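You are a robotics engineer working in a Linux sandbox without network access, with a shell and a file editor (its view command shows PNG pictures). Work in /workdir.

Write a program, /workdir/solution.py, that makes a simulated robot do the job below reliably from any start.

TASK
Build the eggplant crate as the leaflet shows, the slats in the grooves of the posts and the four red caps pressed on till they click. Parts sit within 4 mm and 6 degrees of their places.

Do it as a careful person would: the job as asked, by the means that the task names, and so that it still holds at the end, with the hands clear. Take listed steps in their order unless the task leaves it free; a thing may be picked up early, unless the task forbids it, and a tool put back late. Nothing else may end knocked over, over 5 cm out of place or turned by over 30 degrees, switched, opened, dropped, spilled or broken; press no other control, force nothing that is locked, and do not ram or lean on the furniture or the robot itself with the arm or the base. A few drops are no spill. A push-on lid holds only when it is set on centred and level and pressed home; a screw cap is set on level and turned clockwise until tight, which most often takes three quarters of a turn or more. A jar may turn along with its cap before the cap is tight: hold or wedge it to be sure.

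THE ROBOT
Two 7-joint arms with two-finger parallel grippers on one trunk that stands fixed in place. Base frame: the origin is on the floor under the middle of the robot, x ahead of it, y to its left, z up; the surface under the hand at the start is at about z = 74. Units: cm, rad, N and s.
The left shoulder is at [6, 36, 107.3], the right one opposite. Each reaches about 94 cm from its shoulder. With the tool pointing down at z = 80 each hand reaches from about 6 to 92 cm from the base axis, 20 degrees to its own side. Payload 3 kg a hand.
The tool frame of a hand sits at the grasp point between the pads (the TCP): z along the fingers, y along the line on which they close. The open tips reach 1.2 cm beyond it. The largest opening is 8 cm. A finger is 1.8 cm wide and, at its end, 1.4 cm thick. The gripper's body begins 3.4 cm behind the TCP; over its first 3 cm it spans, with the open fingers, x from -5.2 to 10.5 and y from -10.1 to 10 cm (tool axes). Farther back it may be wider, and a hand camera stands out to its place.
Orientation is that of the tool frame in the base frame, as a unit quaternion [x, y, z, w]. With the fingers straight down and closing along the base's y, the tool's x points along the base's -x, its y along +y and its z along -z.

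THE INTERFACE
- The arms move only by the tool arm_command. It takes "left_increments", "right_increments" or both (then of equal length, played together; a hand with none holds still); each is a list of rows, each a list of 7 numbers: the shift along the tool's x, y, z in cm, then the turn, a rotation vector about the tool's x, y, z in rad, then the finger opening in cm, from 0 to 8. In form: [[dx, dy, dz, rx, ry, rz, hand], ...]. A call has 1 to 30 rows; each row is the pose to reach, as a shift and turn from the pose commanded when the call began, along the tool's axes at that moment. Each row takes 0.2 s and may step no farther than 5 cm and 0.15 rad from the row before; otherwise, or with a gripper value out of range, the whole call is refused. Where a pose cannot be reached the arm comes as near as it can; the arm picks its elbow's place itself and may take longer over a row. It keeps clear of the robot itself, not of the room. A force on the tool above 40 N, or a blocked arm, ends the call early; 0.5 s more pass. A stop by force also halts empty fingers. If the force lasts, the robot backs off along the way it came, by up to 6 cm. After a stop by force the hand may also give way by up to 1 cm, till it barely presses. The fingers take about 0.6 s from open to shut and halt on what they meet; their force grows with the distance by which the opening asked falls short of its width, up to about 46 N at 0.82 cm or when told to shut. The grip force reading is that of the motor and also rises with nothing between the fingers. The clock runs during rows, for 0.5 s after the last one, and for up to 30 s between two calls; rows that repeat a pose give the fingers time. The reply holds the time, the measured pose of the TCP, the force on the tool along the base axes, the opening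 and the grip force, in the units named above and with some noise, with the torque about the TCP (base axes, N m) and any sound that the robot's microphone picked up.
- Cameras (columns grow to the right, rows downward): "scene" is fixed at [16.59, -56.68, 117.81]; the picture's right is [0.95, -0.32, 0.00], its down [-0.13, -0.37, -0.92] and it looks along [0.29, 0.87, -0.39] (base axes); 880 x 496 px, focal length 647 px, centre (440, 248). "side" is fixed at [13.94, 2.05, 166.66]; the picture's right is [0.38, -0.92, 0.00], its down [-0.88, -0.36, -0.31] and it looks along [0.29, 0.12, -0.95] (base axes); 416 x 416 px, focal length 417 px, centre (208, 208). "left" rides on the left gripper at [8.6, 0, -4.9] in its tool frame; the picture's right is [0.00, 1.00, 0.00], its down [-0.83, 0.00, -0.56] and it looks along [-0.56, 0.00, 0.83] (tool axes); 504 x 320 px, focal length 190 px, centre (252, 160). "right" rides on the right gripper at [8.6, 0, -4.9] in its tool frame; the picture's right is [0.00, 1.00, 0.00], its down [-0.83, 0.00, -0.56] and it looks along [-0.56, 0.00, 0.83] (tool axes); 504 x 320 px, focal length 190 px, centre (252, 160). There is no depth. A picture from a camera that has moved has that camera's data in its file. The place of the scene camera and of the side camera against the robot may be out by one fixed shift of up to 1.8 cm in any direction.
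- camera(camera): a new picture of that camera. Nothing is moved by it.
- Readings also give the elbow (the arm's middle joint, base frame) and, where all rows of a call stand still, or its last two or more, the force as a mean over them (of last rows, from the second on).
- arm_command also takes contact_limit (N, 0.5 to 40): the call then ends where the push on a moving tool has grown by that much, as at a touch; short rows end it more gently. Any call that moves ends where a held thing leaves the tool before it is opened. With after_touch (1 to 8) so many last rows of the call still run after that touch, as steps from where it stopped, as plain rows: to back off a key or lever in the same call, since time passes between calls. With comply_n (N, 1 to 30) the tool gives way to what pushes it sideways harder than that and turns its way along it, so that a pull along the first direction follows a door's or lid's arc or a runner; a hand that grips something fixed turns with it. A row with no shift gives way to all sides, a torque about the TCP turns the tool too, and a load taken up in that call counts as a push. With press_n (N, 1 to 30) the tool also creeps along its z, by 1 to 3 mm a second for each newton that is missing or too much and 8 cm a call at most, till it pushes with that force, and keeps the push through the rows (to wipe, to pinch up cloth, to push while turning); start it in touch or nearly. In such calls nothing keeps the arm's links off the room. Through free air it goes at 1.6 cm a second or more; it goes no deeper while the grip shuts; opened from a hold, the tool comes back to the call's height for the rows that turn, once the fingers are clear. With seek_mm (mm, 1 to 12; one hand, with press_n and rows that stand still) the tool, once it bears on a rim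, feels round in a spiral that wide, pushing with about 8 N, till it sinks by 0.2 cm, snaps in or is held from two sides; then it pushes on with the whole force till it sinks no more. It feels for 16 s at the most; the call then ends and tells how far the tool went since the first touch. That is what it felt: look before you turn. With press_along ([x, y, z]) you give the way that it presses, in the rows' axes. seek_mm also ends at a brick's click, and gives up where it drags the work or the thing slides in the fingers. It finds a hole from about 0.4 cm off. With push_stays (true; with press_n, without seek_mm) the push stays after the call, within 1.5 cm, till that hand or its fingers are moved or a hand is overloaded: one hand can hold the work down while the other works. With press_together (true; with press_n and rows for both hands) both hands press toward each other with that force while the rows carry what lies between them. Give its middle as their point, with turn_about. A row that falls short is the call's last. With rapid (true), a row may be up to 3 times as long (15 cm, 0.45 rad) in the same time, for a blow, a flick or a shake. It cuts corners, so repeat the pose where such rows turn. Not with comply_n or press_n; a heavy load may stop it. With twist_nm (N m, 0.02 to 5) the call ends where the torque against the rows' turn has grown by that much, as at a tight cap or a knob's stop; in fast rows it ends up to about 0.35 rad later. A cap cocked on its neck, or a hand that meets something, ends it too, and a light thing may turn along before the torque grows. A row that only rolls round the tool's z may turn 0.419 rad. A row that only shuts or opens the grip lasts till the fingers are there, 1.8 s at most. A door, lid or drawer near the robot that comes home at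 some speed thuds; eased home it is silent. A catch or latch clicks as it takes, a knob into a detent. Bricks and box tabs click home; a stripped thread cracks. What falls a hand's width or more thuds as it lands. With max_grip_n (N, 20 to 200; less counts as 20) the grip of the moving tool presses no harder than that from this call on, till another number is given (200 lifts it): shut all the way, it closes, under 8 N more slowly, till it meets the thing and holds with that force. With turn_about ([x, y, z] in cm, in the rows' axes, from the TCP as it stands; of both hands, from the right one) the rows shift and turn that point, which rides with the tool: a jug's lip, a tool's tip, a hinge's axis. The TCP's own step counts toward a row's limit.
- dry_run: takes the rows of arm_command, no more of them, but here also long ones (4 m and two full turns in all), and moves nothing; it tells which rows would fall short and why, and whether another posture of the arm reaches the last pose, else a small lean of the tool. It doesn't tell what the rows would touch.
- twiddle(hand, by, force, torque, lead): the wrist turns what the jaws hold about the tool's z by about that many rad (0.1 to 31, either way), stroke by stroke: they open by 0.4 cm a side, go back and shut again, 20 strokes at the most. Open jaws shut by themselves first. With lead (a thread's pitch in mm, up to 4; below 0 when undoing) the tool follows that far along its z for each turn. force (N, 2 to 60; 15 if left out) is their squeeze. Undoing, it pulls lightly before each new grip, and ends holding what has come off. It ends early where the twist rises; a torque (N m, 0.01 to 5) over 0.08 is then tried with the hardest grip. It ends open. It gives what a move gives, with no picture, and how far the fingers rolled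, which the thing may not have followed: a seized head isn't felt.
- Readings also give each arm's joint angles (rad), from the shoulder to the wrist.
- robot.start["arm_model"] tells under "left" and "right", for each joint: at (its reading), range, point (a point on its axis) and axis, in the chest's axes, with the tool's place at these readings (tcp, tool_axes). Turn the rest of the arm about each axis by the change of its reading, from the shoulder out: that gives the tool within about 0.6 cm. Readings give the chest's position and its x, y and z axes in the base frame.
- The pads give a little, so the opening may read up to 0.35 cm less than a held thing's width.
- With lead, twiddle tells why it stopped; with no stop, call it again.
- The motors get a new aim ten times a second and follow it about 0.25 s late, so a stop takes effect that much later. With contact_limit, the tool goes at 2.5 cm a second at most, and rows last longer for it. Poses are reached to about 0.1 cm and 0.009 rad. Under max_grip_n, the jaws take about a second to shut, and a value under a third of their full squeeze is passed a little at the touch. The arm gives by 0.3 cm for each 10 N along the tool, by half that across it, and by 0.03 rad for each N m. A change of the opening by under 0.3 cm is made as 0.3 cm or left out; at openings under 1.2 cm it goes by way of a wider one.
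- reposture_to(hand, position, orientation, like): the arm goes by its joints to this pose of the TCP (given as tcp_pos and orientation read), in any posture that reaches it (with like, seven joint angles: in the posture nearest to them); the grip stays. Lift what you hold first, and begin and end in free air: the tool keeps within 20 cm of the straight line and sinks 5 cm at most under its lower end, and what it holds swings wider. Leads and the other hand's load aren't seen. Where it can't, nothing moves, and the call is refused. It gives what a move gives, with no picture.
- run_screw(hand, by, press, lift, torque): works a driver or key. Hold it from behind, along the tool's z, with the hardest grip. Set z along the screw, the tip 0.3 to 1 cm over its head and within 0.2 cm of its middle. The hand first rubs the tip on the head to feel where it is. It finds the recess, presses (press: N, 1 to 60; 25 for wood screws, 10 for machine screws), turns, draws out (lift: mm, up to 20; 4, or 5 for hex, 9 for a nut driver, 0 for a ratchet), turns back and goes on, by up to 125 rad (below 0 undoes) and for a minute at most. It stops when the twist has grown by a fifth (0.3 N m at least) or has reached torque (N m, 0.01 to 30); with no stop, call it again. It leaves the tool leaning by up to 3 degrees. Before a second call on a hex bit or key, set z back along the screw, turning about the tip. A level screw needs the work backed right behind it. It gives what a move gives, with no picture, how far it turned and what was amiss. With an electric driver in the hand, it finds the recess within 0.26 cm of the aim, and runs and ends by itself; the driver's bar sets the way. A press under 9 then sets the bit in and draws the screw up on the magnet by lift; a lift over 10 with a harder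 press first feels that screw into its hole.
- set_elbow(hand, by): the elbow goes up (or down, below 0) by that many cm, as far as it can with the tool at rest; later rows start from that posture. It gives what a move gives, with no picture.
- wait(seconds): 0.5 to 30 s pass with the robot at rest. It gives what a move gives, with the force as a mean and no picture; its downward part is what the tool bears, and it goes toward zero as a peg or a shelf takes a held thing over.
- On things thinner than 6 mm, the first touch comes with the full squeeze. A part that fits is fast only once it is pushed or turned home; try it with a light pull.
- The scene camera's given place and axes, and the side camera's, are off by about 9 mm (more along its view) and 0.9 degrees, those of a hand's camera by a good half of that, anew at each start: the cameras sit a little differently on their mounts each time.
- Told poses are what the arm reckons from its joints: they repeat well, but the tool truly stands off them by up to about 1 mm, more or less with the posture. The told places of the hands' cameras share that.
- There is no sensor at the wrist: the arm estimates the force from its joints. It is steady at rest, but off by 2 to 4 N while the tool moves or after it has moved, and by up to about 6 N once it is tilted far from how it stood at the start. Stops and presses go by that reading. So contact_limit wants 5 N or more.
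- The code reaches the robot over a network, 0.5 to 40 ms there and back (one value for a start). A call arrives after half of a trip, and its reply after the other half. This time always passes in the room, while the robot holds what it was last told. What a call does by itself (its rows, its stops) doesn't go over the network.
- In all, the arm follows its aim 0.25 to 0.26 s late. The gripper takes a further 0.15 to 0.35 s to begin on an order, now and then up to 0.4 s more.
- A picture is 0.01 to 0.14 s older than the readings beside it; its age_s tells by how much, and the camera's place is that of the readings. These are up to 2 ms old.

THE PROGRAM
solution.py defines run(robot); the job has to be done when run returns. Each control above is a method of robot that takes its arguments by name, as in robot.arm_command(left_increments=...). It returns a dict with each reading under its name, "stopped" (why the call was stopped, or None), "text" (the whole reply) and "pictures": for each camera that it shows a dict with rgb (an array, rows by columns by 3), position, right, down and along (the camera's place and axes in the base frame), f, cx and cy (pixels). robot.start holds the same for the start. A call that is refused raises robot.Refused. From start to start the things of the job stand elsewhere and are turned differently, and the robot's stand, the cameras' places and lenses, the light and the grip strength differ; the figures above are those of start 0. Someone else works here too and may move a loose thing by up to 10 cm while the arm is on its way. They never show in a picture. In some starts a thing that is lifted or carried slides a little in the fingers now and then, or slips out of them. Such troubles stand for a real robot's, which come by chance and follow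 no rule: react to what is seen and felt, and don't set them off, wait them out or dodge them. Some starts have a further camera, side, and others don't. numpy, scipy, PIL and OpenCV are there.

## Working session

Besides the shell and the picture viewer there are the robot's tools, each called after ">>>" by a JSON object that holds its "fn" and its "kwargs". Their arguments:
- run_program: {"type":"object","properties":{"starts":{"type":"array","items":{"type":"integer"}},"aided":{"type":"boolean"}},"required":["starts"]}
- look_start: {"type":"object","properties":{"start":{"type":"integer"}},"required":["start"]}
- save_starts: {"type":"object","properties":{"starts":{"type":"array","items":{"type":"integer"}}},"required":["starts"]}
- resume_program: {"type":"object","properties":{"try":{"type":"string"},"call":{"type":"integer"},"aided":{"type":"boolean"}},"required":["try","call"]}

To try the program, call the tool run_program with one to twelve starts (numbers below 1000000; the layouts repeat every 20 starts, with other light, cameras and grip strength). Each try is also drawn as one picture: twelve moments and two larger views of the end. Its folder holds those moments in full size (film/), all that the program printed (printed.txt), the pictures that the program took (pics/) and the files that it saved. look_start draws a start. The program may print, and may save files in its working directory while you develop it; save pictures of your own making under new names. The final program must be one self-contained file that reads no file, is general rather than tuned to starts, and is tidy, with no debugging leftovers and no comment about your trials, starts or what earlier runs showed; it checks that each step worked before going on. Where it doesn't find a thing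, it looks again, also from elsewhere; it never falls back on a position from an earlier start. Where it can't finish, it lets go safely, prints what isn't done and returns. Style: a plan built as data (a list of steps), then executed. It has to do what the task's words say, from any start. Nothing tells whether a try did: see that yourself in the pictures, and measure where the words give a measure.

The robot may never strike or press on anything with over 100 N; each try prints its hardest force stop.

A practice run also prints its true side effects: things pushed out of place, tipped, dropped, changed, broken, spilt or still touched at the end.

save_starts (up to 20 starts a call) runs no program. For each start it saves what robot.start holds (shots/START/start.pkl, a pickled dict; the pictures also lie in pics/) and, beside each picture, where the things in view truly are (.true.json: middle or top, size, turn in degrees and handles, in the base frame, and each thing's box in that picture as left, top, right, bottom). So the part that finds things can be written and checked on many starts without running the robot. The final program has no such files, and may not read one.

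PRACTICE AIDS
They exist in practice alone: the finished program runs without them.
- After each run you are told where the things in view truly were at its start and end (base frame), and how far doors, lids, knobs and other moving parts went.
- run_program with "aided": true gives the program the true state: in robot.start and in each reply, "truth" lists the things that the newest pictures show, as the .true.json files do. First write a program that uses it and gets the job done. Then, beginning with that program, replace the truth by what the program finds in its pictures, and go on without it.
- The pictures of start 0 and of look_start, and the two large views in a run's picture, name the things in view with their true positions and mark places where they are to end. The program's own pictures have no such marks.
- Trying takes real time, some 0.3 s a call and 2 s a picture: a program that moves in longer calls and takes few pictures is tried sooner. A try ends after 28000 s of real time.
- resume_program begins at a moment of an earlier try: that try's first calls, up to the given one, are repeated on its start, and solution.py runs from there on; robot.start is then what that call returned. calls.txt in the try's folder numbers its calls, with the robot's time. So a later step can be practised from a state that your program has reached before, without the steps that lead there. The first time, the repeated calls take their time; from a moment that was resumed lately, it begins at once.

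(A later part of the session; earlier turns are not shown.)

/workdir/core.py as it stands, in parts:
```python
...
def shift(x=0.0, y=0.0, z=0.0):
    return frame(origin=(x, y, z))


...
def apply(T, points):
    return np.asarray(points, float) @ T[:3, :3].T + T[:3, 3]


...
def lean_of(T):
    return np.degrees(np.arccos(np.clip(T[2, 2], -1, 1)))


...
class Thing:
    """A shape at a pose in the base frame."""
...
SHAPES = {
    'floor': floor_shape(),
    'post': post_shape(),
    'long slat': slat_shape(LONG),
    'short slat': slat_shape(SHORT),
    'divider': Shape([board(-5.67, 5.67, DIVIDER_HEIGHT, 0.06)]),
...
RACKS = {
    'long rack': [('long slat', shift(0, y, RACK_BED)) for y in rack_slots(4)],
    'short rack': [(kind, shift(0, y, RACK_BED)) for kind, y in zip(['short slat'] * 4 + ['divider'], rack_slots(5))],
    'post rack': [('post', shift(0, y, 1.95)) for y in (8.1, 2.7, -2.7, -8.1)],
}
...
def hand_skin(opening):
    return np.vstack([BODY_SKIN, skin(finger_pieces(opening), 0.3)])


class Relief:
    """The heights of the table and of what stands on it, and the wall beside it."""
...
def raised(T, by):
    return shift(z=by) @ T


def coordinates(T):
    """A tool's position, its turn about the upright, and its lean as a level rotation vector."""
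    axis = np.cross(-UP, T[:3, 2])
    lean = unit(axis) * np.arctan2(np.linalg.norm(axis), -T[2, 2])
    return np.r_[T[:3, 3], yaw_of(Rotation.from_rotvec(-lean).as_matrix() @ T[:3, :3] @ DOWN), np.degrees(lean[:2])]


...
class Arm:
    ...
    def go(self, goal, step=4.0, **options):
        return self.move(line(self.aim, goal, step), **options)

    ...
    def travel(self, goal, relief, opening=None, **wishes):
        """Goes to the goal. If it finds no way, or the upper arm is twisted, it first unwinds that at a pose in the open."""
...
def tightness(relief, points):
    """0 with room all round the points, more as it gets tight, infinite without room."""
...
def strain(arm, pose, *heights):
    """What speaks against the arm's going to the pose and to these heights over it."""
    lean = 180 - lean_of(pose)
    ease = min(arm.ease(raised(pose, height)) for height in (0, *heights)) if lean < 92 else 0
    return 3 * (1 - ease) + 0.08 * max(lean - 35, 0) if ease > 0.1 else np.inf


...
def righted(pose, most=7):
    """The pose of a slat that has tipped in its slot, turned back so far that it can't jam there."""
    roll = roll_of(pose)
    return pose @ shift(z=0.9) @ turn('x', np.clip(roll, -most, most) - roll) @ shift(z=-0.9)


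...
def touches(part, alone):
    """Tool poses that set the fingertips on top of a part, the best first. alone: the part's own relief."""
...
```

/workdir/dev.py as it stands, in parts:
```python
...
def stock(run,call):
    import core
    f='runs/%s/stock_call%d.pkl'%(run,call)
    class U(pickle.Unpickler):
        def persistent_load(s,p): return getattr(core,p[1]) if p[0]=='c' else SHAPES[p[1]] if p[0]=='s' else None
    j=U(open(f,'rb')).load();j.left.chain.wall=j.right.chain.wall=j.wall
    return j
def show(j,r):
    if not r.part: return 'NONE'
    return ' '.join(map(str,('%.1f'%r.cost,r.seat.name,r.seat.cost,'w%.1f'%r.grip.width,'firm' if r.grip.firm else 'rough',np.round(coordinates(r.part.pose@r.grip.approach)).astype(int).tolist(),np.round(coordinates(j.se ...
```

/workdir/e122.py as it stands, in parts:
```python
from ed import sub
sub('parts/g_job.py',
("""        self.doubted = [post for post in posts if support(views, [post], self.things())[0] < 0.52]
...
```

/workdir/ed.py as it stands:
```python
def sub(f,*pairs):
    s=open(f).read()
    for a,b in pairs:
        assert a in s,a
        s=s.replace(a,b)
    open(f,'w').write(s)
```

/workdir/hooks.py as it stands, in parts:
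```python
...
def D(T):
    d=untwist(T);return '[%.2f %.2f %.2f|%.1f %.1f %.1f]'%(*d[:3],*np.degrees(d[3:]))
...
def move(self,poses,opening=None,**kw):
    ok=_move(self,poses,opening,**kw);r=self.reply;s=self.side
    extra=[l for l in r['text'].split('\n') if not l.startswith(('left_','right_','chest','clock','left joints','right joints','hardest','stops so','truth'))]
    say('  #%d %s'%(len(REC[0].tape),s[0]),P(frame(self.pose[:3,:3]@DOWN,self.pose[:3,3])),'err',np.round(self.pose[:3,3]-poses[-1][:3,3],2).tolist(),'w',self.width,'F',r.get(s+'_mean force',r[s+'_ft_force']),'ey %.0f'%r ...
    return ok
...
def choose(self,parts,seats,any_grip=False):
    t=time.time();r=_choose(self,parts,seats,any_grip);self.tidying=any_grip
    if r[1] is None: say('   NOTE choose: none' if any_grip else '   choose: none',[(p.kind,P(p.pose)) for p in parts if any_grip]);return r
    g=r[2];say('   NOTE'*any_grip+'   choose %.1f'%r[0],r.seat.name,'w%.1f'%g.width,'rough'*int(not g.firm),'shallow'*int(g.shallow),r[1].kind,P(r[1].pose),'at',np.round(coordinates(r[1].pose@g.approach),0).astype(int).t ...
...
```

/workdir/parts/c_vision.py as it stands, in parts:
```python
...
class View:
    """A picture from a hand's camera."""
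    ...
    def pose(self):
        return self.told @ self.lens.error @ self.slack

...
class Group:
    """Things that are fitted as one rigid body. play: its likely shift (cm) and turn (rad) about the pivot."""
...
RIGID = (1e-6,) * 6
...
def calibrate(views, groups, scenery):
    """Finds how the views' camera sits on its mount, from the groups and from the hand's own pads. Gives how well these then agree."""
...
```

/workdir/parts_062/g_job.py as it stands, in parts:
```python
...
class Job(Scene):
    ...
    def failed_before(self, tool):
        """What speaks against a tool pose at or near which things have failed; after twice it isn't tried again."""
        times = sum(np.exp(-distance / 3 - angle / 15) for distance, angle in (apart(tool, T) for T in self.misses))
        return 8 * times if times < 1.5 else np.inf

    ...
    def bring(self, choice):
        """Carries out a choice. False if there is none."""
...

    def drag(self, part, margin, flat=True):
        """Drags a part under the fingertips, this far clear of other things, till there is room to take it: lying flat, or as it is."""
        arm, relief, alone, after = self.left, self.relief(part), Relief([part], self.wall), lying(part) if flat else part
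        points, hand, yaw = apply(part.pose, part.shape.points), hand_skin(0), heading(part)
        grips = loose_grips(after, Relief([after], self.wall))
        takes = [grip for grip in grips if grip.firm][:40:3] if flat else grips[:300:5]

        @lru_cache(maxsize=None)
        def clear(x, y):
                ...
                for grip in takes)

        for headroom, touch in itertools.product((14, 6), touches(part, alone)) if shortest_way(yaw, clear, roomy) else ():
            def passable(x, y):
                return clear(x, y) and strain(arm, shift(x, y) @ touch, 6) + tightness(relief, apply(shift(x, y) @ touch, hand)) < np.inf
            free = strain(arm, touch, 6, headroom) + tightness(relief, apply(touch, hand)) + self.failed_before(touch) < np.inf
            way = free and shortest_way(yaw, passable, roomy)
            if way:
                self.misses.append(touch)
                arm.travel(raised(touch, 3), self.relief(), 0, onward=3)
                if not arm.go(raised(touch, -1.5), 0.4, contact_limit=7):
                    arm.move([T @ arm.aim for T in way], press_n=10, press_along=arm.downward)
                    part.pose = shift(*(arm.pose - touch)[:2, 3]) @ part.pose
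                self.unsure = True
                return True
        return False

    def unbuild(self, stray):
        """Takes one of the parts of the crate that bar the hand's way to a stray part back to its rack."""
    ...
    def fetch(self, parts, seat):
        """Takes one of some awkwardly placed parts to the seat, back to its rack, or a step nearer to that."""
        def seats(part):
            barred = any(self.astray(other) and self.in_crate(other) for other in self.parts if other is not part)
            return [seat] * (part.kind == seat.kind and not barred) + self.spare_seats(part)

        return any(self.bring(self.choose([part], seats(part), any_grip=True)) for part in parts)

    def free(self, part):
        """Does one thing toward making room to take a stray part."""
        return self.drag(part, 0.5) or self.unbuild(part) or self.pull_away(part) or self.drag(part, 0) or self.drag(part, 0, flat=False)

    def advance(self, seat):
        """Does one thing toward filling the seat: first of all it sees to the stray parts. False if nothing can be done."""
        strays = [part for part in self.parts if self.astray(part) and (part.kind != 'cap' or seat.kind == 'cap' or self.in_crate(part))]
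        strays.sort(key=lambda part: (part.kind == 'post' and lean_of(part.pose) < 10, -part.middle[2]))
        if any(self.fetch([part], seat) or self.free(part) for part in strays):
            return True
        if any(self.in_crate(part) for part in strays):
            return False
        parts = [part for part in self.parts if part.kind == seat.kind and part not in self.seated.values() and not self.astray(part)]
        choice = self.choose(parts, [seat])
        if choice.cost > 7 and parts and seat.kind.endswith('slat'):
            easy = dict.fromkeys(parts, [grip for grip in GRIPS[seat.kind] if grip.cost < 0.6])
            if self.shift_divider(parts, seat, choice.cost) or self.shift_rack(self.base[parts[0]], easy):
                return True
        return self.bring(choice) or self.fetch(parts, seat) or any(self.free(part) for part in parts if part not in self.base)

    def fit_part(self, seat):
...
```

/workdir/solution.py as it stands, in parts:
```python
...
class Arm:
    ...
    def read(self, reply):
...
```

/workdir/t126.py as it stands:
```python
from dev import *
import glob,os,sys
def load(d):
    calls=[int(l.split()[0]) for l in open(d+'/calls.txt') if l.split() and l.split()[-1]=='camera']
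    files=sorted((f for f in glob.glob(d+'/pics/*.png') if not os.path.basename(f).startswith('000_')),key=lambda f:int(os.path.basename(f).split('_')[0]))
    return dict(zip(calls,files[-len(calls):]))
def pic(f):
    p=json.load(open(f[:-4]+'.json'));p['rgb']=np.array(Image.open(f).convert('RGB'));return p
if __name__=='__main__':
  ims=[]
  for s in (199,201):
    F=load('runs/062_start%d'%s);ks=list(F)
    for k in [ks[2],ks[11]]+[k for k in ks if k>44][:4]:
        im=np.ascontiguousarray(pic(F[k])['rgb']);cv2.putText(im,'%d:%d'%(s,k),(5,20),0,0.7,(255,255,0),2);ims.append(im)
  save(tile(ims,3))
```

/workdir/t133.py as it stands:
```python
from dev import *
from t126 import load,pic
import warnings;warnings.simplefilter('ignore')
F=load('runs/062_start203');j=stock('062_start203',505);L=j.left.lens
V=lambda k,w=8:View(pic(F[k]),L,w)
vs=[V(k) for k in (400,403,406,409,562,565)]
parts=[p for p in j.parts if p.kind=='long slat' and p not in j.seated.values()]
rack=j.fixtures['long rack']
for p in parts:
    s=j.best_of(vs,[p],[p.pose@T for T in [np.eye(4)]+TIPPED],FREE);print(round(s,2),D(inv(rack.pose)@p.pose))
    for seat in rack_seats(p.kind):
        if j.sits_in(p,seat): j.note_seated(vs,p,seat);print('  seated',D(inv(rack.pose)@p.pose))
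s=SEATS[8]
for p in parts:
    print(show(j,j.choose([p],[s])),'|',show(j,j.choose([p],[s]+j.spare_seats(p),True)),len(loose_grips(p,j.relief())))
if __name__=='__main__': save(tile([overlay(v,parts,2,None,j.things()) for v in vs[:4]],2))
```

```bash
cd /workdir; sed -n 90,140p hooks.py | cut -c1-260; cat build.py; sed -n 498,508p runs/062_start203/calls.txt; cat > e1.py <<'E'
from ed import sub
sub('parts/g_job.py',
('''            if way:
                self.misses.append(touch)
                arm.travel(raised(touch, 3), self.relief(), 0, onward=3)
                if not arm.go(raised(touch, -1.5), 0.4, contact_limit=7):
                    arm.move([T @ arm.aim for T in way], press_n=10, press_along=arm.downward)
                    part.pose = shift(*(arm.pose - touch)[:2, 3]) @ part.pose
                self.unsure = True
                return True
        return False
''','''            if way:
                if self.stroke(touch, way, 10):
                    part.pose = shift(*(arm.pose - touch)[:2, 3]) @ part.pose
                return True
        return False

    def stand_up(self, slat):
        """Draws a slat that has tipped in its slot upright under the fingertips, for it leaves no room for a finger beside it."""
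        relief, standing = self.relief(slat), righted(slat.pose, 0)
        top, goal = (apply(pose, 2 * slat.shape.middle) for pose in (slat.pose, standing))
        way = [shift(*k * (goal - top)[:2]) for k in (0.2, 0.4, 0.6, 0.8, 1)]
        for touch in [shift(*(top - slat.middle)[:2]) @ touch for touch in touches(slat, Relief([slat], self.wall))]:
            cost = sum(strain(self.left, T, 6, 14) + tightness(relief, apply(T, hand_skin(0))) for T in (touch, way[-1] @ touch))
            if cost + self.failed_before(touch) < np.inf:
                if self.stroke(touch, way, 6):
                    slat.pose = standing
                return True
        return False
'''),
('''    def drag(self, part, margin, flat=True):''','''    def stroke(self, touch, way, force):
        """Sets the shut fingers down at a pose, and draws them through some level shifts. False if they met nothing there."""
        arm, self.unsure = self.left, True
        self.misses.append(touch)
        arm.travel(raised(touch, 3), self.relief(), 0, onward=3)
        if arm.go(raised(touch, -1.5), 0.4, contact_limit=7):
            return False
        arm.move([T @ arm.aim for T in way], press_n=force, press_along=arm.downward)
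        return True

    def drag(self, part, margin, flat=True):'''),
('''        return self.bring(choice) or self.fetch(parts, seat) or any(self.free(part) for part in parts if part not in self.base)
''','''        if self.bring(choice) or self.fetch(parts, seat) or any(self.free(part) for part in parts if part not in self.base):
            return True
        return any(self.stand_up(part) for part in self.parts if self.base.get(part) in self.homes and lean_of(part.pose) > 7.5)
'''))
E
python e1.py; python build.py
```

```text
    with open(name,'rb') as f: return UP_(f).load()
NAMES={'floor':'crate floor','post':'corner post','cap':'corner cap'}
_look=Arm.look
def look(self):
    v=_look(self);r=REC[0].tape[-1][2];j=JOB[0];tr=r.get('truth') if isinstance(r,dict) else None
    if j:
        T=j.things();SNAPS[len(REC[0].tape)]=dict(side=self.side,lens=self.lens.error.copy(),width=self.width,hold=j.left.hold.copy(),load=T.index(j.left.load) if j.left.load else None,other=(self.other.pose,self.other.width),things=[(t.kind,t.pose.copy()) for
    if tr and j and any(t.kind=='cap' for t in j.parts):
        out=[]
        for t in (tr['things'] if isinstance(tr,dict) else tr):
            c=[x for x in j.things() if NAMES.get(x.kind,x.kind)==t['name']]
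            if not c: continue
            x=min(c,key=lambda x:np.linalg.norm(x.middle-t['centre']));d=np.array(t['centre'])-x.middle
            if x is j.left.load and self is j.left: out.append('LOAD d%s tilt %s/%.1f'%(np.round(d@v.tool[:3,:3],2).tolist(),t['tilt'],lean_of(x.pose)))
            elif np.linalg.norm(d)>0.45 and x not in (j.left.load,j.right.load) and all(np.linalg.norm(np.subtract(t['centre'],o))>0.5 for o in TOLD): TOLD.append(t['centre']);out.append('OFF %s %s d%s tilt %s'%(t['name'],t['centre'],d.round(1).tolist(),t['til
        if out: say('     truth #%d'%len(REC[0].tape),'; '.join(out))
    return v
Arm.look=look
SNAPS={};TOLD=[];PLAN0=list(PLAN);NEW={};JOB=[None];T0=time.time()
for n in {s[0] for s in PLAN}|{'take_stock','drag','unbuild','shift_rack','pull_away','shift_divider','slide','recover','hand_over'}: wrap_step(n)
_run=run
def run(robot):
    REC[0]=rec=Recorder(robot);RNG[0]=np.random.default_rng((int(np.sum(robot.start['pictures']['left']['rgb'][::7,::7])) if (robot.start.get('pictures') or {}).get('left') else 0)+DROPS['salt'])
    if RESUME:
        import base64
        job=UP_(io.BytesIO(zlib.decompress(base64.b64decode(RESUME[1])))).load()
        job.left.chain.wall=job.right.chain.wall=job.wall;Lens.cast=0.0
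        for a in (job.left,job.right): a.came_from=a.__dict__.get('came_from',a.pose)
        job.homes=job.homes or {job.fixtures[k]:job.fixtures[k].pose for k in('long rack','short rack')}
        if REREAD:
            for a in (job.left,job.right): a.load=None;a.read(robot.start);a.aim=a.came_from=a.pose;a.opening=min(a.width,8);a.trail=[]
            job.right.trail=[PARKED];job.unsure=True
        def init(self,robot):
            self.__dict__.update({**dict(doubted=[],unsure=False,edge=44,asides=itertools.cycle((0,-1,1)),surveyed=True,level=TABLE),**job.__dict__})
        Job.__init__=init
    try: _run(rec)
    except Exception as e:
        say(traceback.format_exc());print('FAILED',repr(e)[:200])
    finally:
        if type(robot).__name__!='Fake':
            def lean(r): return {**r,'pictures':{c:{k:v for k,v in p.items() if k!='rgb'} for c,p in r['pictures'].items()}} if isinstance(r,dict) and r.get('pictures') else r
            with open('tape.pkl','wb') as f: pickle.dump((lean(robot.start),[(n,k,lean(r)) for n,k,r in rec.tape]),f)
            with open('snaps.pkl','wb') as f: pickle.dump(SNAPS,f)
        print('time %.0f'%(time.time()-T0))
import sys,glob
src=''.join(open(f).read() for f in sorted(glob.glob('parts/[a-y]_*.py')))
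open('core.py','w').write(src)
for extra in sys.argv[1:]:
    if extra.endswith('.pkl'):
        import zlib,base64,re
        k,c=0,int(re.findall(r'call(\d+)',extra)[0])
        src+='\nRESUME=(%d,%r);CALL0=%d\n'%(k,base64.b64encode(zlib.compress(open(extra,'rb').read())),c)
    elif '=' in extra: src+='\n'+extra+'\n'
    else: src+='\n\n'+open(extra).read()
open('solution.py','w').write(src)
498 1031.2 s arm_command
499 1033.3 s arm_command
500 1033.4 s camera
501 1033.7 s camera
502 1039.7 s arm_command
503 1043.0 s arm_command
504 1043.2 s dry_run
505 1046.0 s arm_command
506 1046.0 s camera
507 1046.2 s dry_run
508 1050.1 s arm_command
```

```bash
cd /workdir; cat > t134.py <<'E'
from t133 import *
R=j.right.lens;vr=[View(pic(F[k]),R,8) for k in (34,37,40)]
print([('right' in F[k]) for k in (34,37,40)])
j0=stock('062_start203',505)
sr=j.fixtures['short rack'];full=[sr]+[Thing(k,sr.pose@T) for k,T in RACKS['short rack']]
print(calibrate(vr,[Group(full,RIGID),Group([j.fixtures['floor']],RIGID)],full),D(R.error))
j.surveyed=True
class RR: pass
j.left.robot=j.right.robot=RR()
class PK(pickle.Pickler):
    def persistent_id(s,o):
        if isinstance(o,type) and o.__name__ in ('Thing','Arm','Lens','Chain','Job','Seat','Group','Vice'): return ('c',o.__name__)
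        if isinstance(o,Shape): return ('s',[k for k in SHAPES if SHAPES[k] is o][0])
        if isinstance(o,RR): return ('r',0)
        if isinstance(o,View): return ('n',0)
PK(open('/tmp/state_09_call505.pkl','wb')).dump(j)
def stroke(touch,way,force): print('stroke',coordinates(touch).round(1),way[-1][:2,3]);return True
j.stroke=stroke;t=time.time()
print(j.stand_up(parts[0]),time.time()-t,show(j,j.choose(parts,[s])))
E
python t134.py 2>&1 | tail; sed -i "s/'take_stock','drag',/'take_stock','stand_up','drag',/" hooks.py; python build.py hooks.py /tmp/state_09_call505.pkl "REREAD=True"
```

```text
  seated [0.00 -1.53 0.89|11.3 -0.0 -0.1]
0.98 [-0.01 -5.07 0.76|0.1 -0.0 -0.2]
  seated [0.01 -5.07 0.79|0.1 0.0 -0.2]
NONE | NONE 0
NONE | NONE 0
Traceback (most recent call last):
  File "/workdir/t134.py", line 2, in <module>
    R=j.right.lens;vr=[View(pic(F[k]),R,8) for k in (34,37,40)]
                                ~^^^
KeyError: 40
Traceback (most recent call last):
  File "/workdir/build.py", line 8, in <module>
    src+='\nRESUME=(%d,%r);CALL0=%d\n'%(k,base64.b64encode(zlib.compress(open(extra,'rb').read())),c)
                                                                         ~~~~^^^^^^^^^^^^
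FileNotFoundError: [Errno 2] No such file or directory: '/tmp/state_09_call505.pkl'
```

```bash
cd /workdir; sed -i "s/for k in (34,37,40)\]$/for k in F if 'right' in F[k] and k<50]/; /^print(\[('right/d" t134.py; python t134.py 2>&1 | tail -4;  python build.py hooks.py /tmp/state_09_call505.pkl "REREAD=True"
```

```text
NONE | NONE 0
0.8328676274709996 [-0.15 -0.04 0.60|-0.6 -0.2 -0.4]
stroke [  50.8   44.4   80.  -157.4    0.    -0. ] [ 0.26173775 -0.62996287]
True 0.13750028610229492 1.8 ('long slat', -1, 1) 0.0 w0.7 firm [51, 44, 78, 23, -4, 9] [52, 21, 84, -87, 10, 1]
```

>>> {"fn": "resume_program", "kwargs": {"try": "062_start203", "call": 505, "aided": true}}

```text
start 203: the program ran to its end; ended at 1742 s after 343 calls; force stops 0; side effects: none; picture: runs/065_start203/film.png
truly, at the start (base frame, cm): crate floor middle [58.2, 21.5, 75.6], turned -87.0 degrees; corner post middle [42.0, 29.8, 80.1], turned -79.0 degrees; corner post middle [43.0, 24.5, 80.1], turned 11.0 degrees; corner post middle [44.0, 19.2, 80.1], turned -79.0 degrees; corner post middle [44.9, 13.9, 80.1], turned -169.0 degrees; long slat middle [49.4, 50.7, 77.0], turned 23.0 degrees; short slat middle [49.4, 4.4, 77.0], turned 9.0 degrees; long slat middle [50.7, 47.6, 77.0], turned 23.0 degrees; short slat middle [50.0, 1.1, 77.0], turned 9.0 degrees; long slat middle [52.1, 44.5, 77.0], turned 23.0 degrees; short slat middle [50.5, -2.3, 77.0], turned 9.0 degrees; long slat middle [53.4, 41.4, 77.0], turned 23.0 degrees; short slat middle [51.1, -5.7, 77.0], turned 9.0 degrees; divider middle [51.6, -9.0, 78.9], turned 9.0 degrees; corner cap middle [36.3, 39.9, 74.8], turned 145.0 degrees; corner cap middle [39.1, -2.5, 74.8], turned -55.0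 degrees
truly, at the end (base frame, cm): crate floor middle [58.4, 21.6, 75.6], turned -88.0 degrees; corner post middle [65.0, 12.4, 80.0], turned 90.0 degrees; corner post middle [52.6, 11.8, 80.0], turned 2.0 degrees; corner post middle [51.8, 30.9, 80.0], turned -87.0 degrees; corner post middle [64.3, 31.4, 80.0], turned -178.0 degrees; long slat middle [64.6, 22.0, 82.4], turned -88.0 degrees; short slat middle [58.1, 31.2, 78.0], turned 3.0 degrees; long slat middle [52.2, 21.4, 82.4], turned -88.0 degrees; short slat middle [58.7, 12.1, 78.0], turned 3.0 degrees; long slat middle [64.6, 22.0, 78.0], turned -88.0 degrees; short slat middle [58.1, 31.2, 82.4], turned 3.0 degrees; long slat middle [52.2, 21.4, 78.0], turned -88.0 degrees; short slat middle [58.7, 12.1, 82.4], turned 3.0 degrees; divider middle [58.4, 21.6, 79.9], turned 2.0 degrees; corner cap middle [65.0, 12.4, 85.6], turned 90.0 degrees; corner cap middle [64.3, 31.4, 85.6], turned -88.0 degrees
time 1652
```

```bash
cd /workdir; cat runs/065_start203/printed.txt; grep -n "==\|!!\|NOTE" runs/065_start203/log.txt | cut -c1-200 | head -60; grep -n -A14 "== stand_up" runs/065_start203/log.txt | cut -c1-240
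```

```text
time 1652
1:== fit_part ('long slat', -1, 1) #0 t 827
2:== take_stock #0 t 827
48:   NOTE stock: missing [] astray [('cap', [34.4, 25.2, 75.1], 12)]
50:== shift_divider  ('long slat', -1, 1)  #44 t 890
51:== shift_rack long rack  #44 t 890
52:== slide long rack  #44 t 890
53:   NOTE choose: none [('long slat', '(51.08 43.60 74.87|-157.4 -0.0 11.2)')]
54:   NOTE choose: none [('long slat', '(49.72 46.86 74.78|-157.6 0.0 -0.0)')]
55:== stand_up long slat #44 t 895
61:== take_stock #51 t 914
123:   NOTE stock: missing [] astray [('cap', [34.4, 25.2, 75.1], 12)]
151:== fit_part ('long slat', 1, 1) #135 t 1072
176:== fit_part ('short slat', -1, 1) #155 t 1121
178:== shift_divider  ('short slat', -1, 1)  #155 t 1122
183:== slide divider  #155 t 1123
217:== fit_part ('short slat', 1, 1) #185 t 1194
244:== fit_part ('divider',) #205 t 1243
269:== restore_racks #224 t 1288
270:== slide long rack  #224 t 1289
280:== fit_part ('cap', -1, -1) #234 t 1305
281:   NOTE   choose 2.9 ('cap', -1, -1) w3.1   cap (34.54 25.18 74.39|76.7 -4.5 -10.9) at [34, 25, 76, -13, 5, 19] put [52, 31, 86, 3, -2, 31] open 4.4 2.8s
301:== take_stock #252 t 1360
324:   NOTE stock: missing [] astray []
325:== fit_part ('cap', -1, 1) #272 t 1388
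347:== fit_part ('cap', 1, -1) #291 t 1444
367:== fit_part ('cap', 1, 1) #310 t 1488
389:== restore_racks #331 t 1634
390:== check_divider #331 t 1634
397:== clear_hands #341 t 1648
55:== stand_up long slat #44 t 895
56-  #46 l (36.38 24.67 86.13|-119.9 10.1 -0.1) err [0.03, -0.0, -0.05] w 0.0 F [0.17, 1.69, 0.01] ey 28  
57-  #47 swing left 1 [-0.4, -0.3, 1.0] -> [-0.1, -0.2, 0.6] ey 32 
58-  #49 l (50.72 44.40 83.13|-157.6 -0.0 -0.4) err [-0.03, 0.01, 0.16] w 0.0 F [-0.7, 2.18, -0.23] ey 41  
59-  #50 l (50.79 44.41 79.99|-157.6 -0.0 -0.4) err [0.04, 0.02, 1.52] w 0.0 F [-0.7, 0.0, 0.1] ey 42 {'contact_limit': 7} stopped in row 11 (left hand): the force on the tool changed by as much as was asked; the commanded pose now lies on 
60-  #51 l (51.06 43.76 79.95|-157.6 0.2 -0.2) err [0.01, -0.02, -0.04] w 0.0 F [-0.93, 0.66, 6.36] ey 42 {'press_n': 6, 'press_along': [0.0007979944140391014, 0.006273956082307422, 0.9999800001399985]} 
61-== take_stock #51 t 914
62-  #52 l (50.92 43.76 85.71|-157.6 -0.0 -0.4) err [-0.13, -0.02, -0.28] w 0.0 F [-1.63, 0.05, -1.36] ey 40  
63-  #54 l (48.08 43.74 93.40|0.0 9.9 0.0) err [0.07, -0.02, 0.01] w 7.96 F [-0.23, 1.45, -0.73] ey 37  
64-  #57 l (50.90 37.81 93.63|65.0 20.0 -0.1) err [0.1, 0.03, -0.03] w 7.96 F [-0.99, 1.1, -0.34] ey 37  
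65-  #60 l (48.94 45.68 93.09|-60.0 5.0 0.3) err [0.07, -0.03, 0.03] w 7.96 F [0.42, 0.39, -1.53] ey 37  
66-  #63 l (52.66 46.40 93.45|-119.7 10.2 0.3) err [0.07, -0.0, 0.06] w 7.96 F [0.34, 2.38, 0.04] ey 37  
67-  #66 l (44.01 18.01 110.00|0.2 19.9 0.0) err [0.01, 0.01, 0.0] w 7.96 F [0.9, 2.47, -0.41] ey 30  
68-  #69 l (60.07 18.04 110.00|0.4 14.9 0.3) err [0.07, 0.04, 0.0] w 7.96 F [1.25, 0.65, -1.17] ey 36  
69-     best floor (58.23 21.62 74.05|-87.3 0.0 -0.1) d [-0.01 -0.01 0.00|-0.0 0.0 0.0] 0.91
```

```bash
cd /workdir; python build.py hooks.py
```

```text
(no output)
```

>>> {"fn": "run_program", "kwargs": {"starts": [199,201], "aided": true}}

```text
start 199: the program ran to its end; ended at 862 s after 423 calls; force stops 0; side effects: none; picture: runs/066_start199/film.png
truly, at the start (base frame, cm): crate floor middle [59.5, 15.0, 75.6], turned -88.0 degrees; corner post middle [46.5, 23.8, 80.1], turned -90.0 degrees; corner post middle [46.5, 18.4, 80.1], turned 0.0 degrees; corner post middle [46.5, 13.0, 80.1], turned -90.0 degrees; corner post middle [46.5, 7.6, 80.1], turned -180.0 degrees; long slat middle [53.2, 41.9, 77.0], turned -5.0 degrees; short slat middle [54.0, -4.8, 77.0], turned 0.0 degrees; long slat middle [52.9, 38.5, 77.0], turned -5.0 degrees; short slat middle [53.9, -8.2, 77.0], turned 0.0 degrees; long slat middle [52.6, 35.1, 77.0], turned -5.0 degrees; short slat middle [53.9, -11.6, 77.0], turned 0.0 degrees; long slat middle [52.3, 31.7, 77.0], turned -5.0 degrees; short slat middle [53.9, -15.0, 77.0], turned 0.0 degrees; divider middle [53.9, -18.4, 78.9], turned 0.0 degrees; corner cap middle [39.3, 28.8, 74.8], turned 166.0 degrees; corner cap middle [42.1, -4.7, 74.8], turned 127.0 degrees
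truly, at the end (base frame, cm): crate floor middle [59.4, 15.1, 75.6], turned -88.0 degrees; corner post middle [53.0, 24.4, 80.0], turned -88.0 degrees; corner post middle [53.5, 5.4, 80.0], turned 2.0 degrees; corner post middle [65.4, 24.7, 80.0], turned -179.0 degrees; corner post middle [65.9, 5.7, 80.0], turned 92.0 degrees; long slat middle [65.7, 15.2, 78.0], turned -88.0 degrees; short slat middle [59.7, 5.6, 78.0], turned 1.0 degrees; long slat middle [53.2, 14.8, 78.0], turned -89.0 degrees; short slat middle [59.2, 24.6, 78.0], turned 2.0 degrees; long slat middle [53.2, 14.9, 82.4], turned -89.0 degrees; short slat middle [59.7, 5.6, 82.4], turned 1.0 degrees; long slat middle [65.6, 15.2, 82.4], turned -88.0 degrees; short slat middle [59.3, 24.6, 82.4], turned 1.0 degrees; divider middle [59.4, 15.1, 79.9], turned 1.0 degrees; corner cap middle [53.5, 5.4, 85.6], turned -178.0 degrees; corner cap middle [65.9, 5.7, 85.6], turned 92.0 degrees
time 1154

start 201: the program ran to its end; ended at 1028 s after 502 calls; force stops 0; side effects: none; picture: runs/066_start201/film.png
truly, at the start (base frame, cm): crate floor middle [51.1, 14.4, 75.6], turned -89.0 degrees; corner post middle [38.2, 23.8, 80.1], turned -96.0 degrees; corner post middle [37.6, 18.4, 80.1], turned -6.0 degrees; corner post middle [37.1, 13.0, 80.1], turned -96.0 degrees; corner post middle [36.5, 7.7, 80.1], turned 174.0 degrees; long slat middle [47.9, 45.3, 77.0], turned 11.0 degrees; short slat middle [46.8, -1.6, 77.0], turned -4.0 degrees; long slat middle [48.5, 41.9, 77.0], turned 11.0 degrees; short slat middle [46.5, -5.0, 77.0], turned -4.0 degrees; long slat middle [49.2, 38.6, 77.0], turned 11.0 degrees; short slat middle [46.3, -8.3, 77.0], turned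 -4.0 degrees; long slat middle [49.8, 35.3, 77.0], turned 11.0 degrees; short slat middle [46.0, -11.7, 77.0], turned -4.0 degrees; divider middle [45.8, -15.1, 78.9], turned -4.0 degrees; corner cap middle [33.7, 32.8, 74.8], turned 101.0 degrees; corner cap middle [29.5, 19.9, 75.2], turned -40.0 degrees
truly, at the end (base frame, cm): crate floor middle [51.2, 14.4, 75.6], turned -89.0 degrees; corner post middle [44.8, 23.8, 80.0], turned -89.0 degrees; corner post middle [45.2, 4.8, 80.0], turned 2.0 degrees; corner post middle [57.2, 24.0, 80.0], turned -178.0 degrees; corner post middle [57.6, 5.1, 80.0], turned 91.0 degrees; long slat middle [45.0, 14.2, 82.4], turned -89.0 degrees; short slat middle [51.5, 4.9, 78.0], turned 1.0 degrees; long slat middle [57.4, 14.5, 82.4], turned -89.0 degrees; short slat middle [51.0, 23.9, 78.0], turned 1.0 degrees; long slat middle [45.0, 14.3, 78.0], turned -89.0 degrees; short slat middle [51.0, 23.9, 82.4], turned -179.0 degrees; long slat middle [57.5, 14.6, 78.0], turned -89.0 degrees; short slat middle [51.5, 5.0, 82.4], turned -179.0 degrees; divider middle [51.2, 14.4, 79.9], turned 1.0 degrees; corner cap middle [44.8, 23.8, 85.6], turned 92.0 degrees; corner cap middle [57.6, 5.1, 85.6], turned -90.0 degrees
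Mishap: the post rack cannot be made out
time 1368
```

```bash
cd /workdir; grep -n "best\|==\|!!" runs/066_start201/log.txt | head -64 | cut -c1-170; cat runs/062_start201/printed.txt | head -3
```

```text
1:== survey #0 t 0
30:     best long rack (48.80 40.35 73.99|11.0 0.0 -0.0) d [1.54 -0.22 -0.01|-0.0 0.0 -1.0] 0.86
31:     best long rack (48.80 40.36 73.99|11.0 0.1 -0.0) d [0.00 0.00 -0.01|-0.0 0.0 0.0] 0.86
32:     best long slat (47.80 45.37 74.79|11.1 -0.1 0.9) d [-0.02 0.01 -0.00|0.9 -0.1 0.0] 0.91
33:     best long slat (48.47 41.96 74.80|11.1 -0.1 -0.5) d [-0.02 -0.07 0.01|-0.4 -0.2 0.0] 0.86
34:     best long slat (49.11 38.66 74.79|11.1 0.1 0.1) d [-0.02 -0.03 0.00|0.1 0.1 0.1] 0.96
35:     best long slat (49.79 35.38 74.79|11.1 0.1 0.6) d [0.01 0.03 0.00|0.6 0.0 0.1] 0.88
36:     best short rack (46.30 -8.31 74.00|-4.2 0.0 -0.0) d [1.52 0.77 0.00|-0.0 0.0 -1.2] 0.90
37:     best short rack (46.30 -8.31 74.00|-4.2 0.0 -0.0) d [-0.00 0.00 0.00|-0.0 0.0 -0.0] 0.90
38:     best short slat (46.80 -1.53 74.81|-4.2 0.1 -0.3) d [0.00 -0.00 0.01|-0.3 0.0 0.0] 0.95
39:     best short slat (46.55 -4.91 74.81|-4.4 0.2 -0.3) d [-0.01 0.00 0.00|-0.3 0.2 -0.2] 0.95
40:     best short slat (46.29 -8.34 74.80|-4.3 0.3 -0.5) d [-0.01 -0.03 -0.00|-0.5 0.3 -0.1] 0.94
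41:     best short slat (46.07 -11.68 74.81|-4.3 0.1 0.1) d [0.01 0.02 0.00|0.1 0.1 -0.1] 0.90
42:     best divider (45.79 -15.08 74.79|-4.3 0.2 -0.1) d [-0.01 0.01 -0.01|-0.1 0.2 -0.0] 0.87
43:     best post rack (36.19 13.41 74.00|-6.0 0.0 -0.0) d [0.66 -2.03 0.00|-0.0 0.0 0.0] 0.28
44:     best post rack (37.06 13.48 73.98|-6.1 -0.0 0.0) d [0.85 0.16 -0.02|0.0 -0.0 -0.2] 0.32
45:     best post rack (37.14 13.54 73.96|-6.1 -0.1 -0.0) d [0.07 0.06 -0.02|-0.0 -0.0 0.1] 0.36
46:     best post rack (37.30 14.99 73.97|-6.2 -0.0 -0.0) d [0.01 1.46 0.01|-0.0 0.0 -0.1] 0.50
47:     best post (38.13 23.00 75.93|-94.7 -0.0 0.0) d [-0.04 -0.04 0.01|-0.0 0.0 -88.5] 0.51
48:     best post (37.53 17.68 75.92|-7.1 0.1 -0.0) d [-0.06 -0.00 0.00|0.0 0.1 -0.9] 0.46
49:     best post (36.95 12.31 75.92|-97.4 0.0 -0.0) d [-0.06 -0.00 0.00|-0.0 0.1 -91.2] 0.52
50:     best post (36.47 6.94 75.92|-93.9 0.0 -0.0) d [0.04 0.01 0.00|-0.0 0.1 -87.7] 0.52
51:!! Trouble in survey the post rack cannot be made out
52:== recover #29 t 91
53:== survey #29 t 91
82:     best long rack (48.81 40.35 73.99|-168.9 -0.0 0.0) d [-0.08 -0.09 -0.01|0.0 -0.0 -0.9] 0.86
83:     best long rack (48.81 40.36 73.98|-168.9 -0.0 0.0) d [-0.00 -0.00 -0.01|0.0 -0.0 0.0] 0.86
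84:     best long slat (49.79 35.38 74.78|-168.9 -0.1 -0.6) d [-0.00 -0.02 0.00|-0.6 -0.1 0.0] 0.90
85:     best long slat (49.10 38.68 74.78|-168.8 -0.1 -0.5) d [0.04 0.01 0.01|-0.5 -0.1 0.1] 0.97
86:     best long slat (48.48 41.93 74.79|-168.9 0.2 0.6) d [0.02 0.10 0.01|0.6 0.2 0.0] 0.82
87:     best long slat (47.82 45.30 74.78|-168.8 0.0 0.2) d [0.02 0.06 0.00|0.2 0.0 0.1] 0.90
88:     best short rack (46.30 -8.31 73.99|-4.2 0.0 -0.0) d [0.06 -0.05 -0.01|-0.0 0.0 -1.2] 0.89
89:     best short rack (46.30 -8.31 73.99|-4.2 0.0 -0.0) d [0.00 -0.00 -0.00|-0.0 0.0 0.0] 0.89
90:     best short slat (46.80 -1.54 74.78|-4.2 0.0 -0.4) d [0.00 -0.01 -0.00|-0.4 0.0 0.0] 0.96
91:     best short slat (46.54 -4.93 74.78|-4.2 0.1 -0.4) d [-0.02 -0.01 -0.00|-0.4 0.1 0.0] 0.92
92:     best short slat (46.31 -8.30 74.79|-4.3 0.0 0.2) d [0.01 0.01 -0.00|0.2 -0.0 -0.1] 0.90
93:     best short slat (46.08 -11.68 74.79|-4.3 0.0 0.2) d [0.02 0.03 -0.00|0.2 0.0 -0.0] 0.92
94:     best divider (45.79 -15.11 74.79|-4.2 0.0 -0.1) d [-0.01 -0.02 -0.01|-0.1 0.0 0.1] 0.78
95:     best post rack (37.38 15.75 73.99|-5.9 -0.1 -0.0) d [-0.12 -0.01 -0.01|-0.0 -0.1 0.1] 0.76
96:     best post rack (37.40 15.76 73.99|-6.0 -0.1 -0.0) d [0.01 0.01 -0.00|-0.0 -0.0 -0.1] 0.75
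97:     best post (38.22 23.82 75.94|-95.6 -0.1 0.1) d [-0.02 -0.00 0.01|-0.1 0.0 -89.6] 0.86
98:     best post (37.61 18.45 75.94|-5.8 -0.0 0.0) d [-0.07 -0.00 0.00|0.0 0.1 0.2] 0.91
99:     best post (37.05 13.07 75.94|-95.6 0.0 0.2) d [-0.06 -0.01 0.00|0.1 0.0 -89.6] 0.94
100:     best post (36.51 7.69 75.94|174.4 0.0 -0.0) d [-0.04 -0.03 -0.00|-0.2 0.1 -179.6] 0.97
101:     best leaflet (66.69 25.56 74.01|15.5 -0.0 0.0) d [0.13 17.77 0.01|0.0 -0.0 0.5] 0.95
102:     best leaflet (66.70 25.56 74.01|15.5 -0.0 0.0) d [0.01 0.00 0.01|0.0 -0.0 -0.0] 0.96
103:     best cap (29.57 19.91 74.42|50.4 -6.1 -7.9) d [0.08 -0.04 0.32|-4.7 -9.2 49.8] 0.94
104:     best cap (29.50 19.84 74.00|52.1 -0.0 0.0) d [-0.10 0.01 0.00|0.0 -0.0 1.7] 0.52
105:     best cap (33.73 32.81 74.04|11.2 -0.8 0.9) d [-0.04 -0.01 -0.06|1.0 -0.8 11.2] 0.85
106:     best cap (33.70 32.79 74.01|10.9 -0.0 0.0) d [-0.03 -0.02 0.01|0.0 -0.0 -0.3] 0.84
107:     best cap (35.07 -12.84 74.03|55.2 -0.9 0.6) d [-0.04 -0.06 -0.07|1.0 -0.6 55.2] 0.96
108:     best cap (35.06 -12.89 74.00|55.8 -0.0 0.0) d [-0.05 -0.02 0.00|0.0 -0.0 0.6] 0.96
109:     best cap (35.70 -4.71 74.00|39.3 -0.7 0.0) d [-0.05 -0.10 -0.10|0.3 -0.7 39.3] 0.90
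110:     best cap (35.68 -4.73 74.00|38.9 -0.0 0.0) d [-0.02 -0.00 0.00|0.0 -0.0 -0.4] 0.90
146:== fit_part ('post', -1, -1) #75 t 236
152:     best post (36.51 7.68 75.94|174.1 0.0 0.3) d [0.01 0.04 -0.00|0.3 0.0 -0.1] 0.95
161:     best post (57.68 5.22 79.53|91.6 0.1 -0.1) d [0.01 0.01 0.01|-0.2 -0.1 0.0] 0.91
168:     best post (57.51 5.10 75.84|91.6 0.0 0.4) d [-0.01 0.04 0.03|0.3 0.1 0.2] 0.91
169:     best post (57.54 5.10 75.81|91.6 -0.0 0.1) d [0.00 0.02 0.00|0.1 -0.0 0.3] 0.91
170:== fit_part ('post', -1, 1) #96 t 279
175:     best post (37.63 18.43 75.93|-6.1 0.1 -0.2) d [-0.01 -0.04 -0.00|-0.2 0.1 -0.5] 0.92
188:     best post (45.32 4.90 79.57|1.3 0.2 0.2) d [0.00 -0.00 0.03|0.2 -0.0 -0.0] 0.92
195:     best post (45.15 4.81 75.84|1.0 0.0 -0.2) d [-0.00 -0.02 0.02|-0.2 -0.0 -0.4] 0.89
196:     best post (45.15 4.83 75.82|1.1 0.1 -0.0) d [-0.00 0.00 0.00|-0.0 -0.0 -0.3] 0.89
Mishap: the post does not go in
Mishap: the post does not go in
Mishap: the post does not go in
```

```bash
cd /workdir; python build.py; rm -rf parts_067; cp -r parts parts_067; cp solution.py good_067.py; python -c "import ast;ast.parse(open('solution.py').read())"; wc solution.py; grep -n "open(\|print(" solution.py
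```

```text
  2440  16082 131603 solution.py
1583:    def is_open(self, seat):
1887:        seats = [seat for seat in SEATS if seat.kind == part.kind and self.is_open(seat)]
1912:            if part.kind != 'cap' and self.is_open(seat) and self.sits_in(part, seat):
2424:        print('Not done:', ', '.join(seat.kind for seat in SEATS if seat.name not in self.seated) or 'clearing the hands')
2437:            print('Mishap:', trouble)
```

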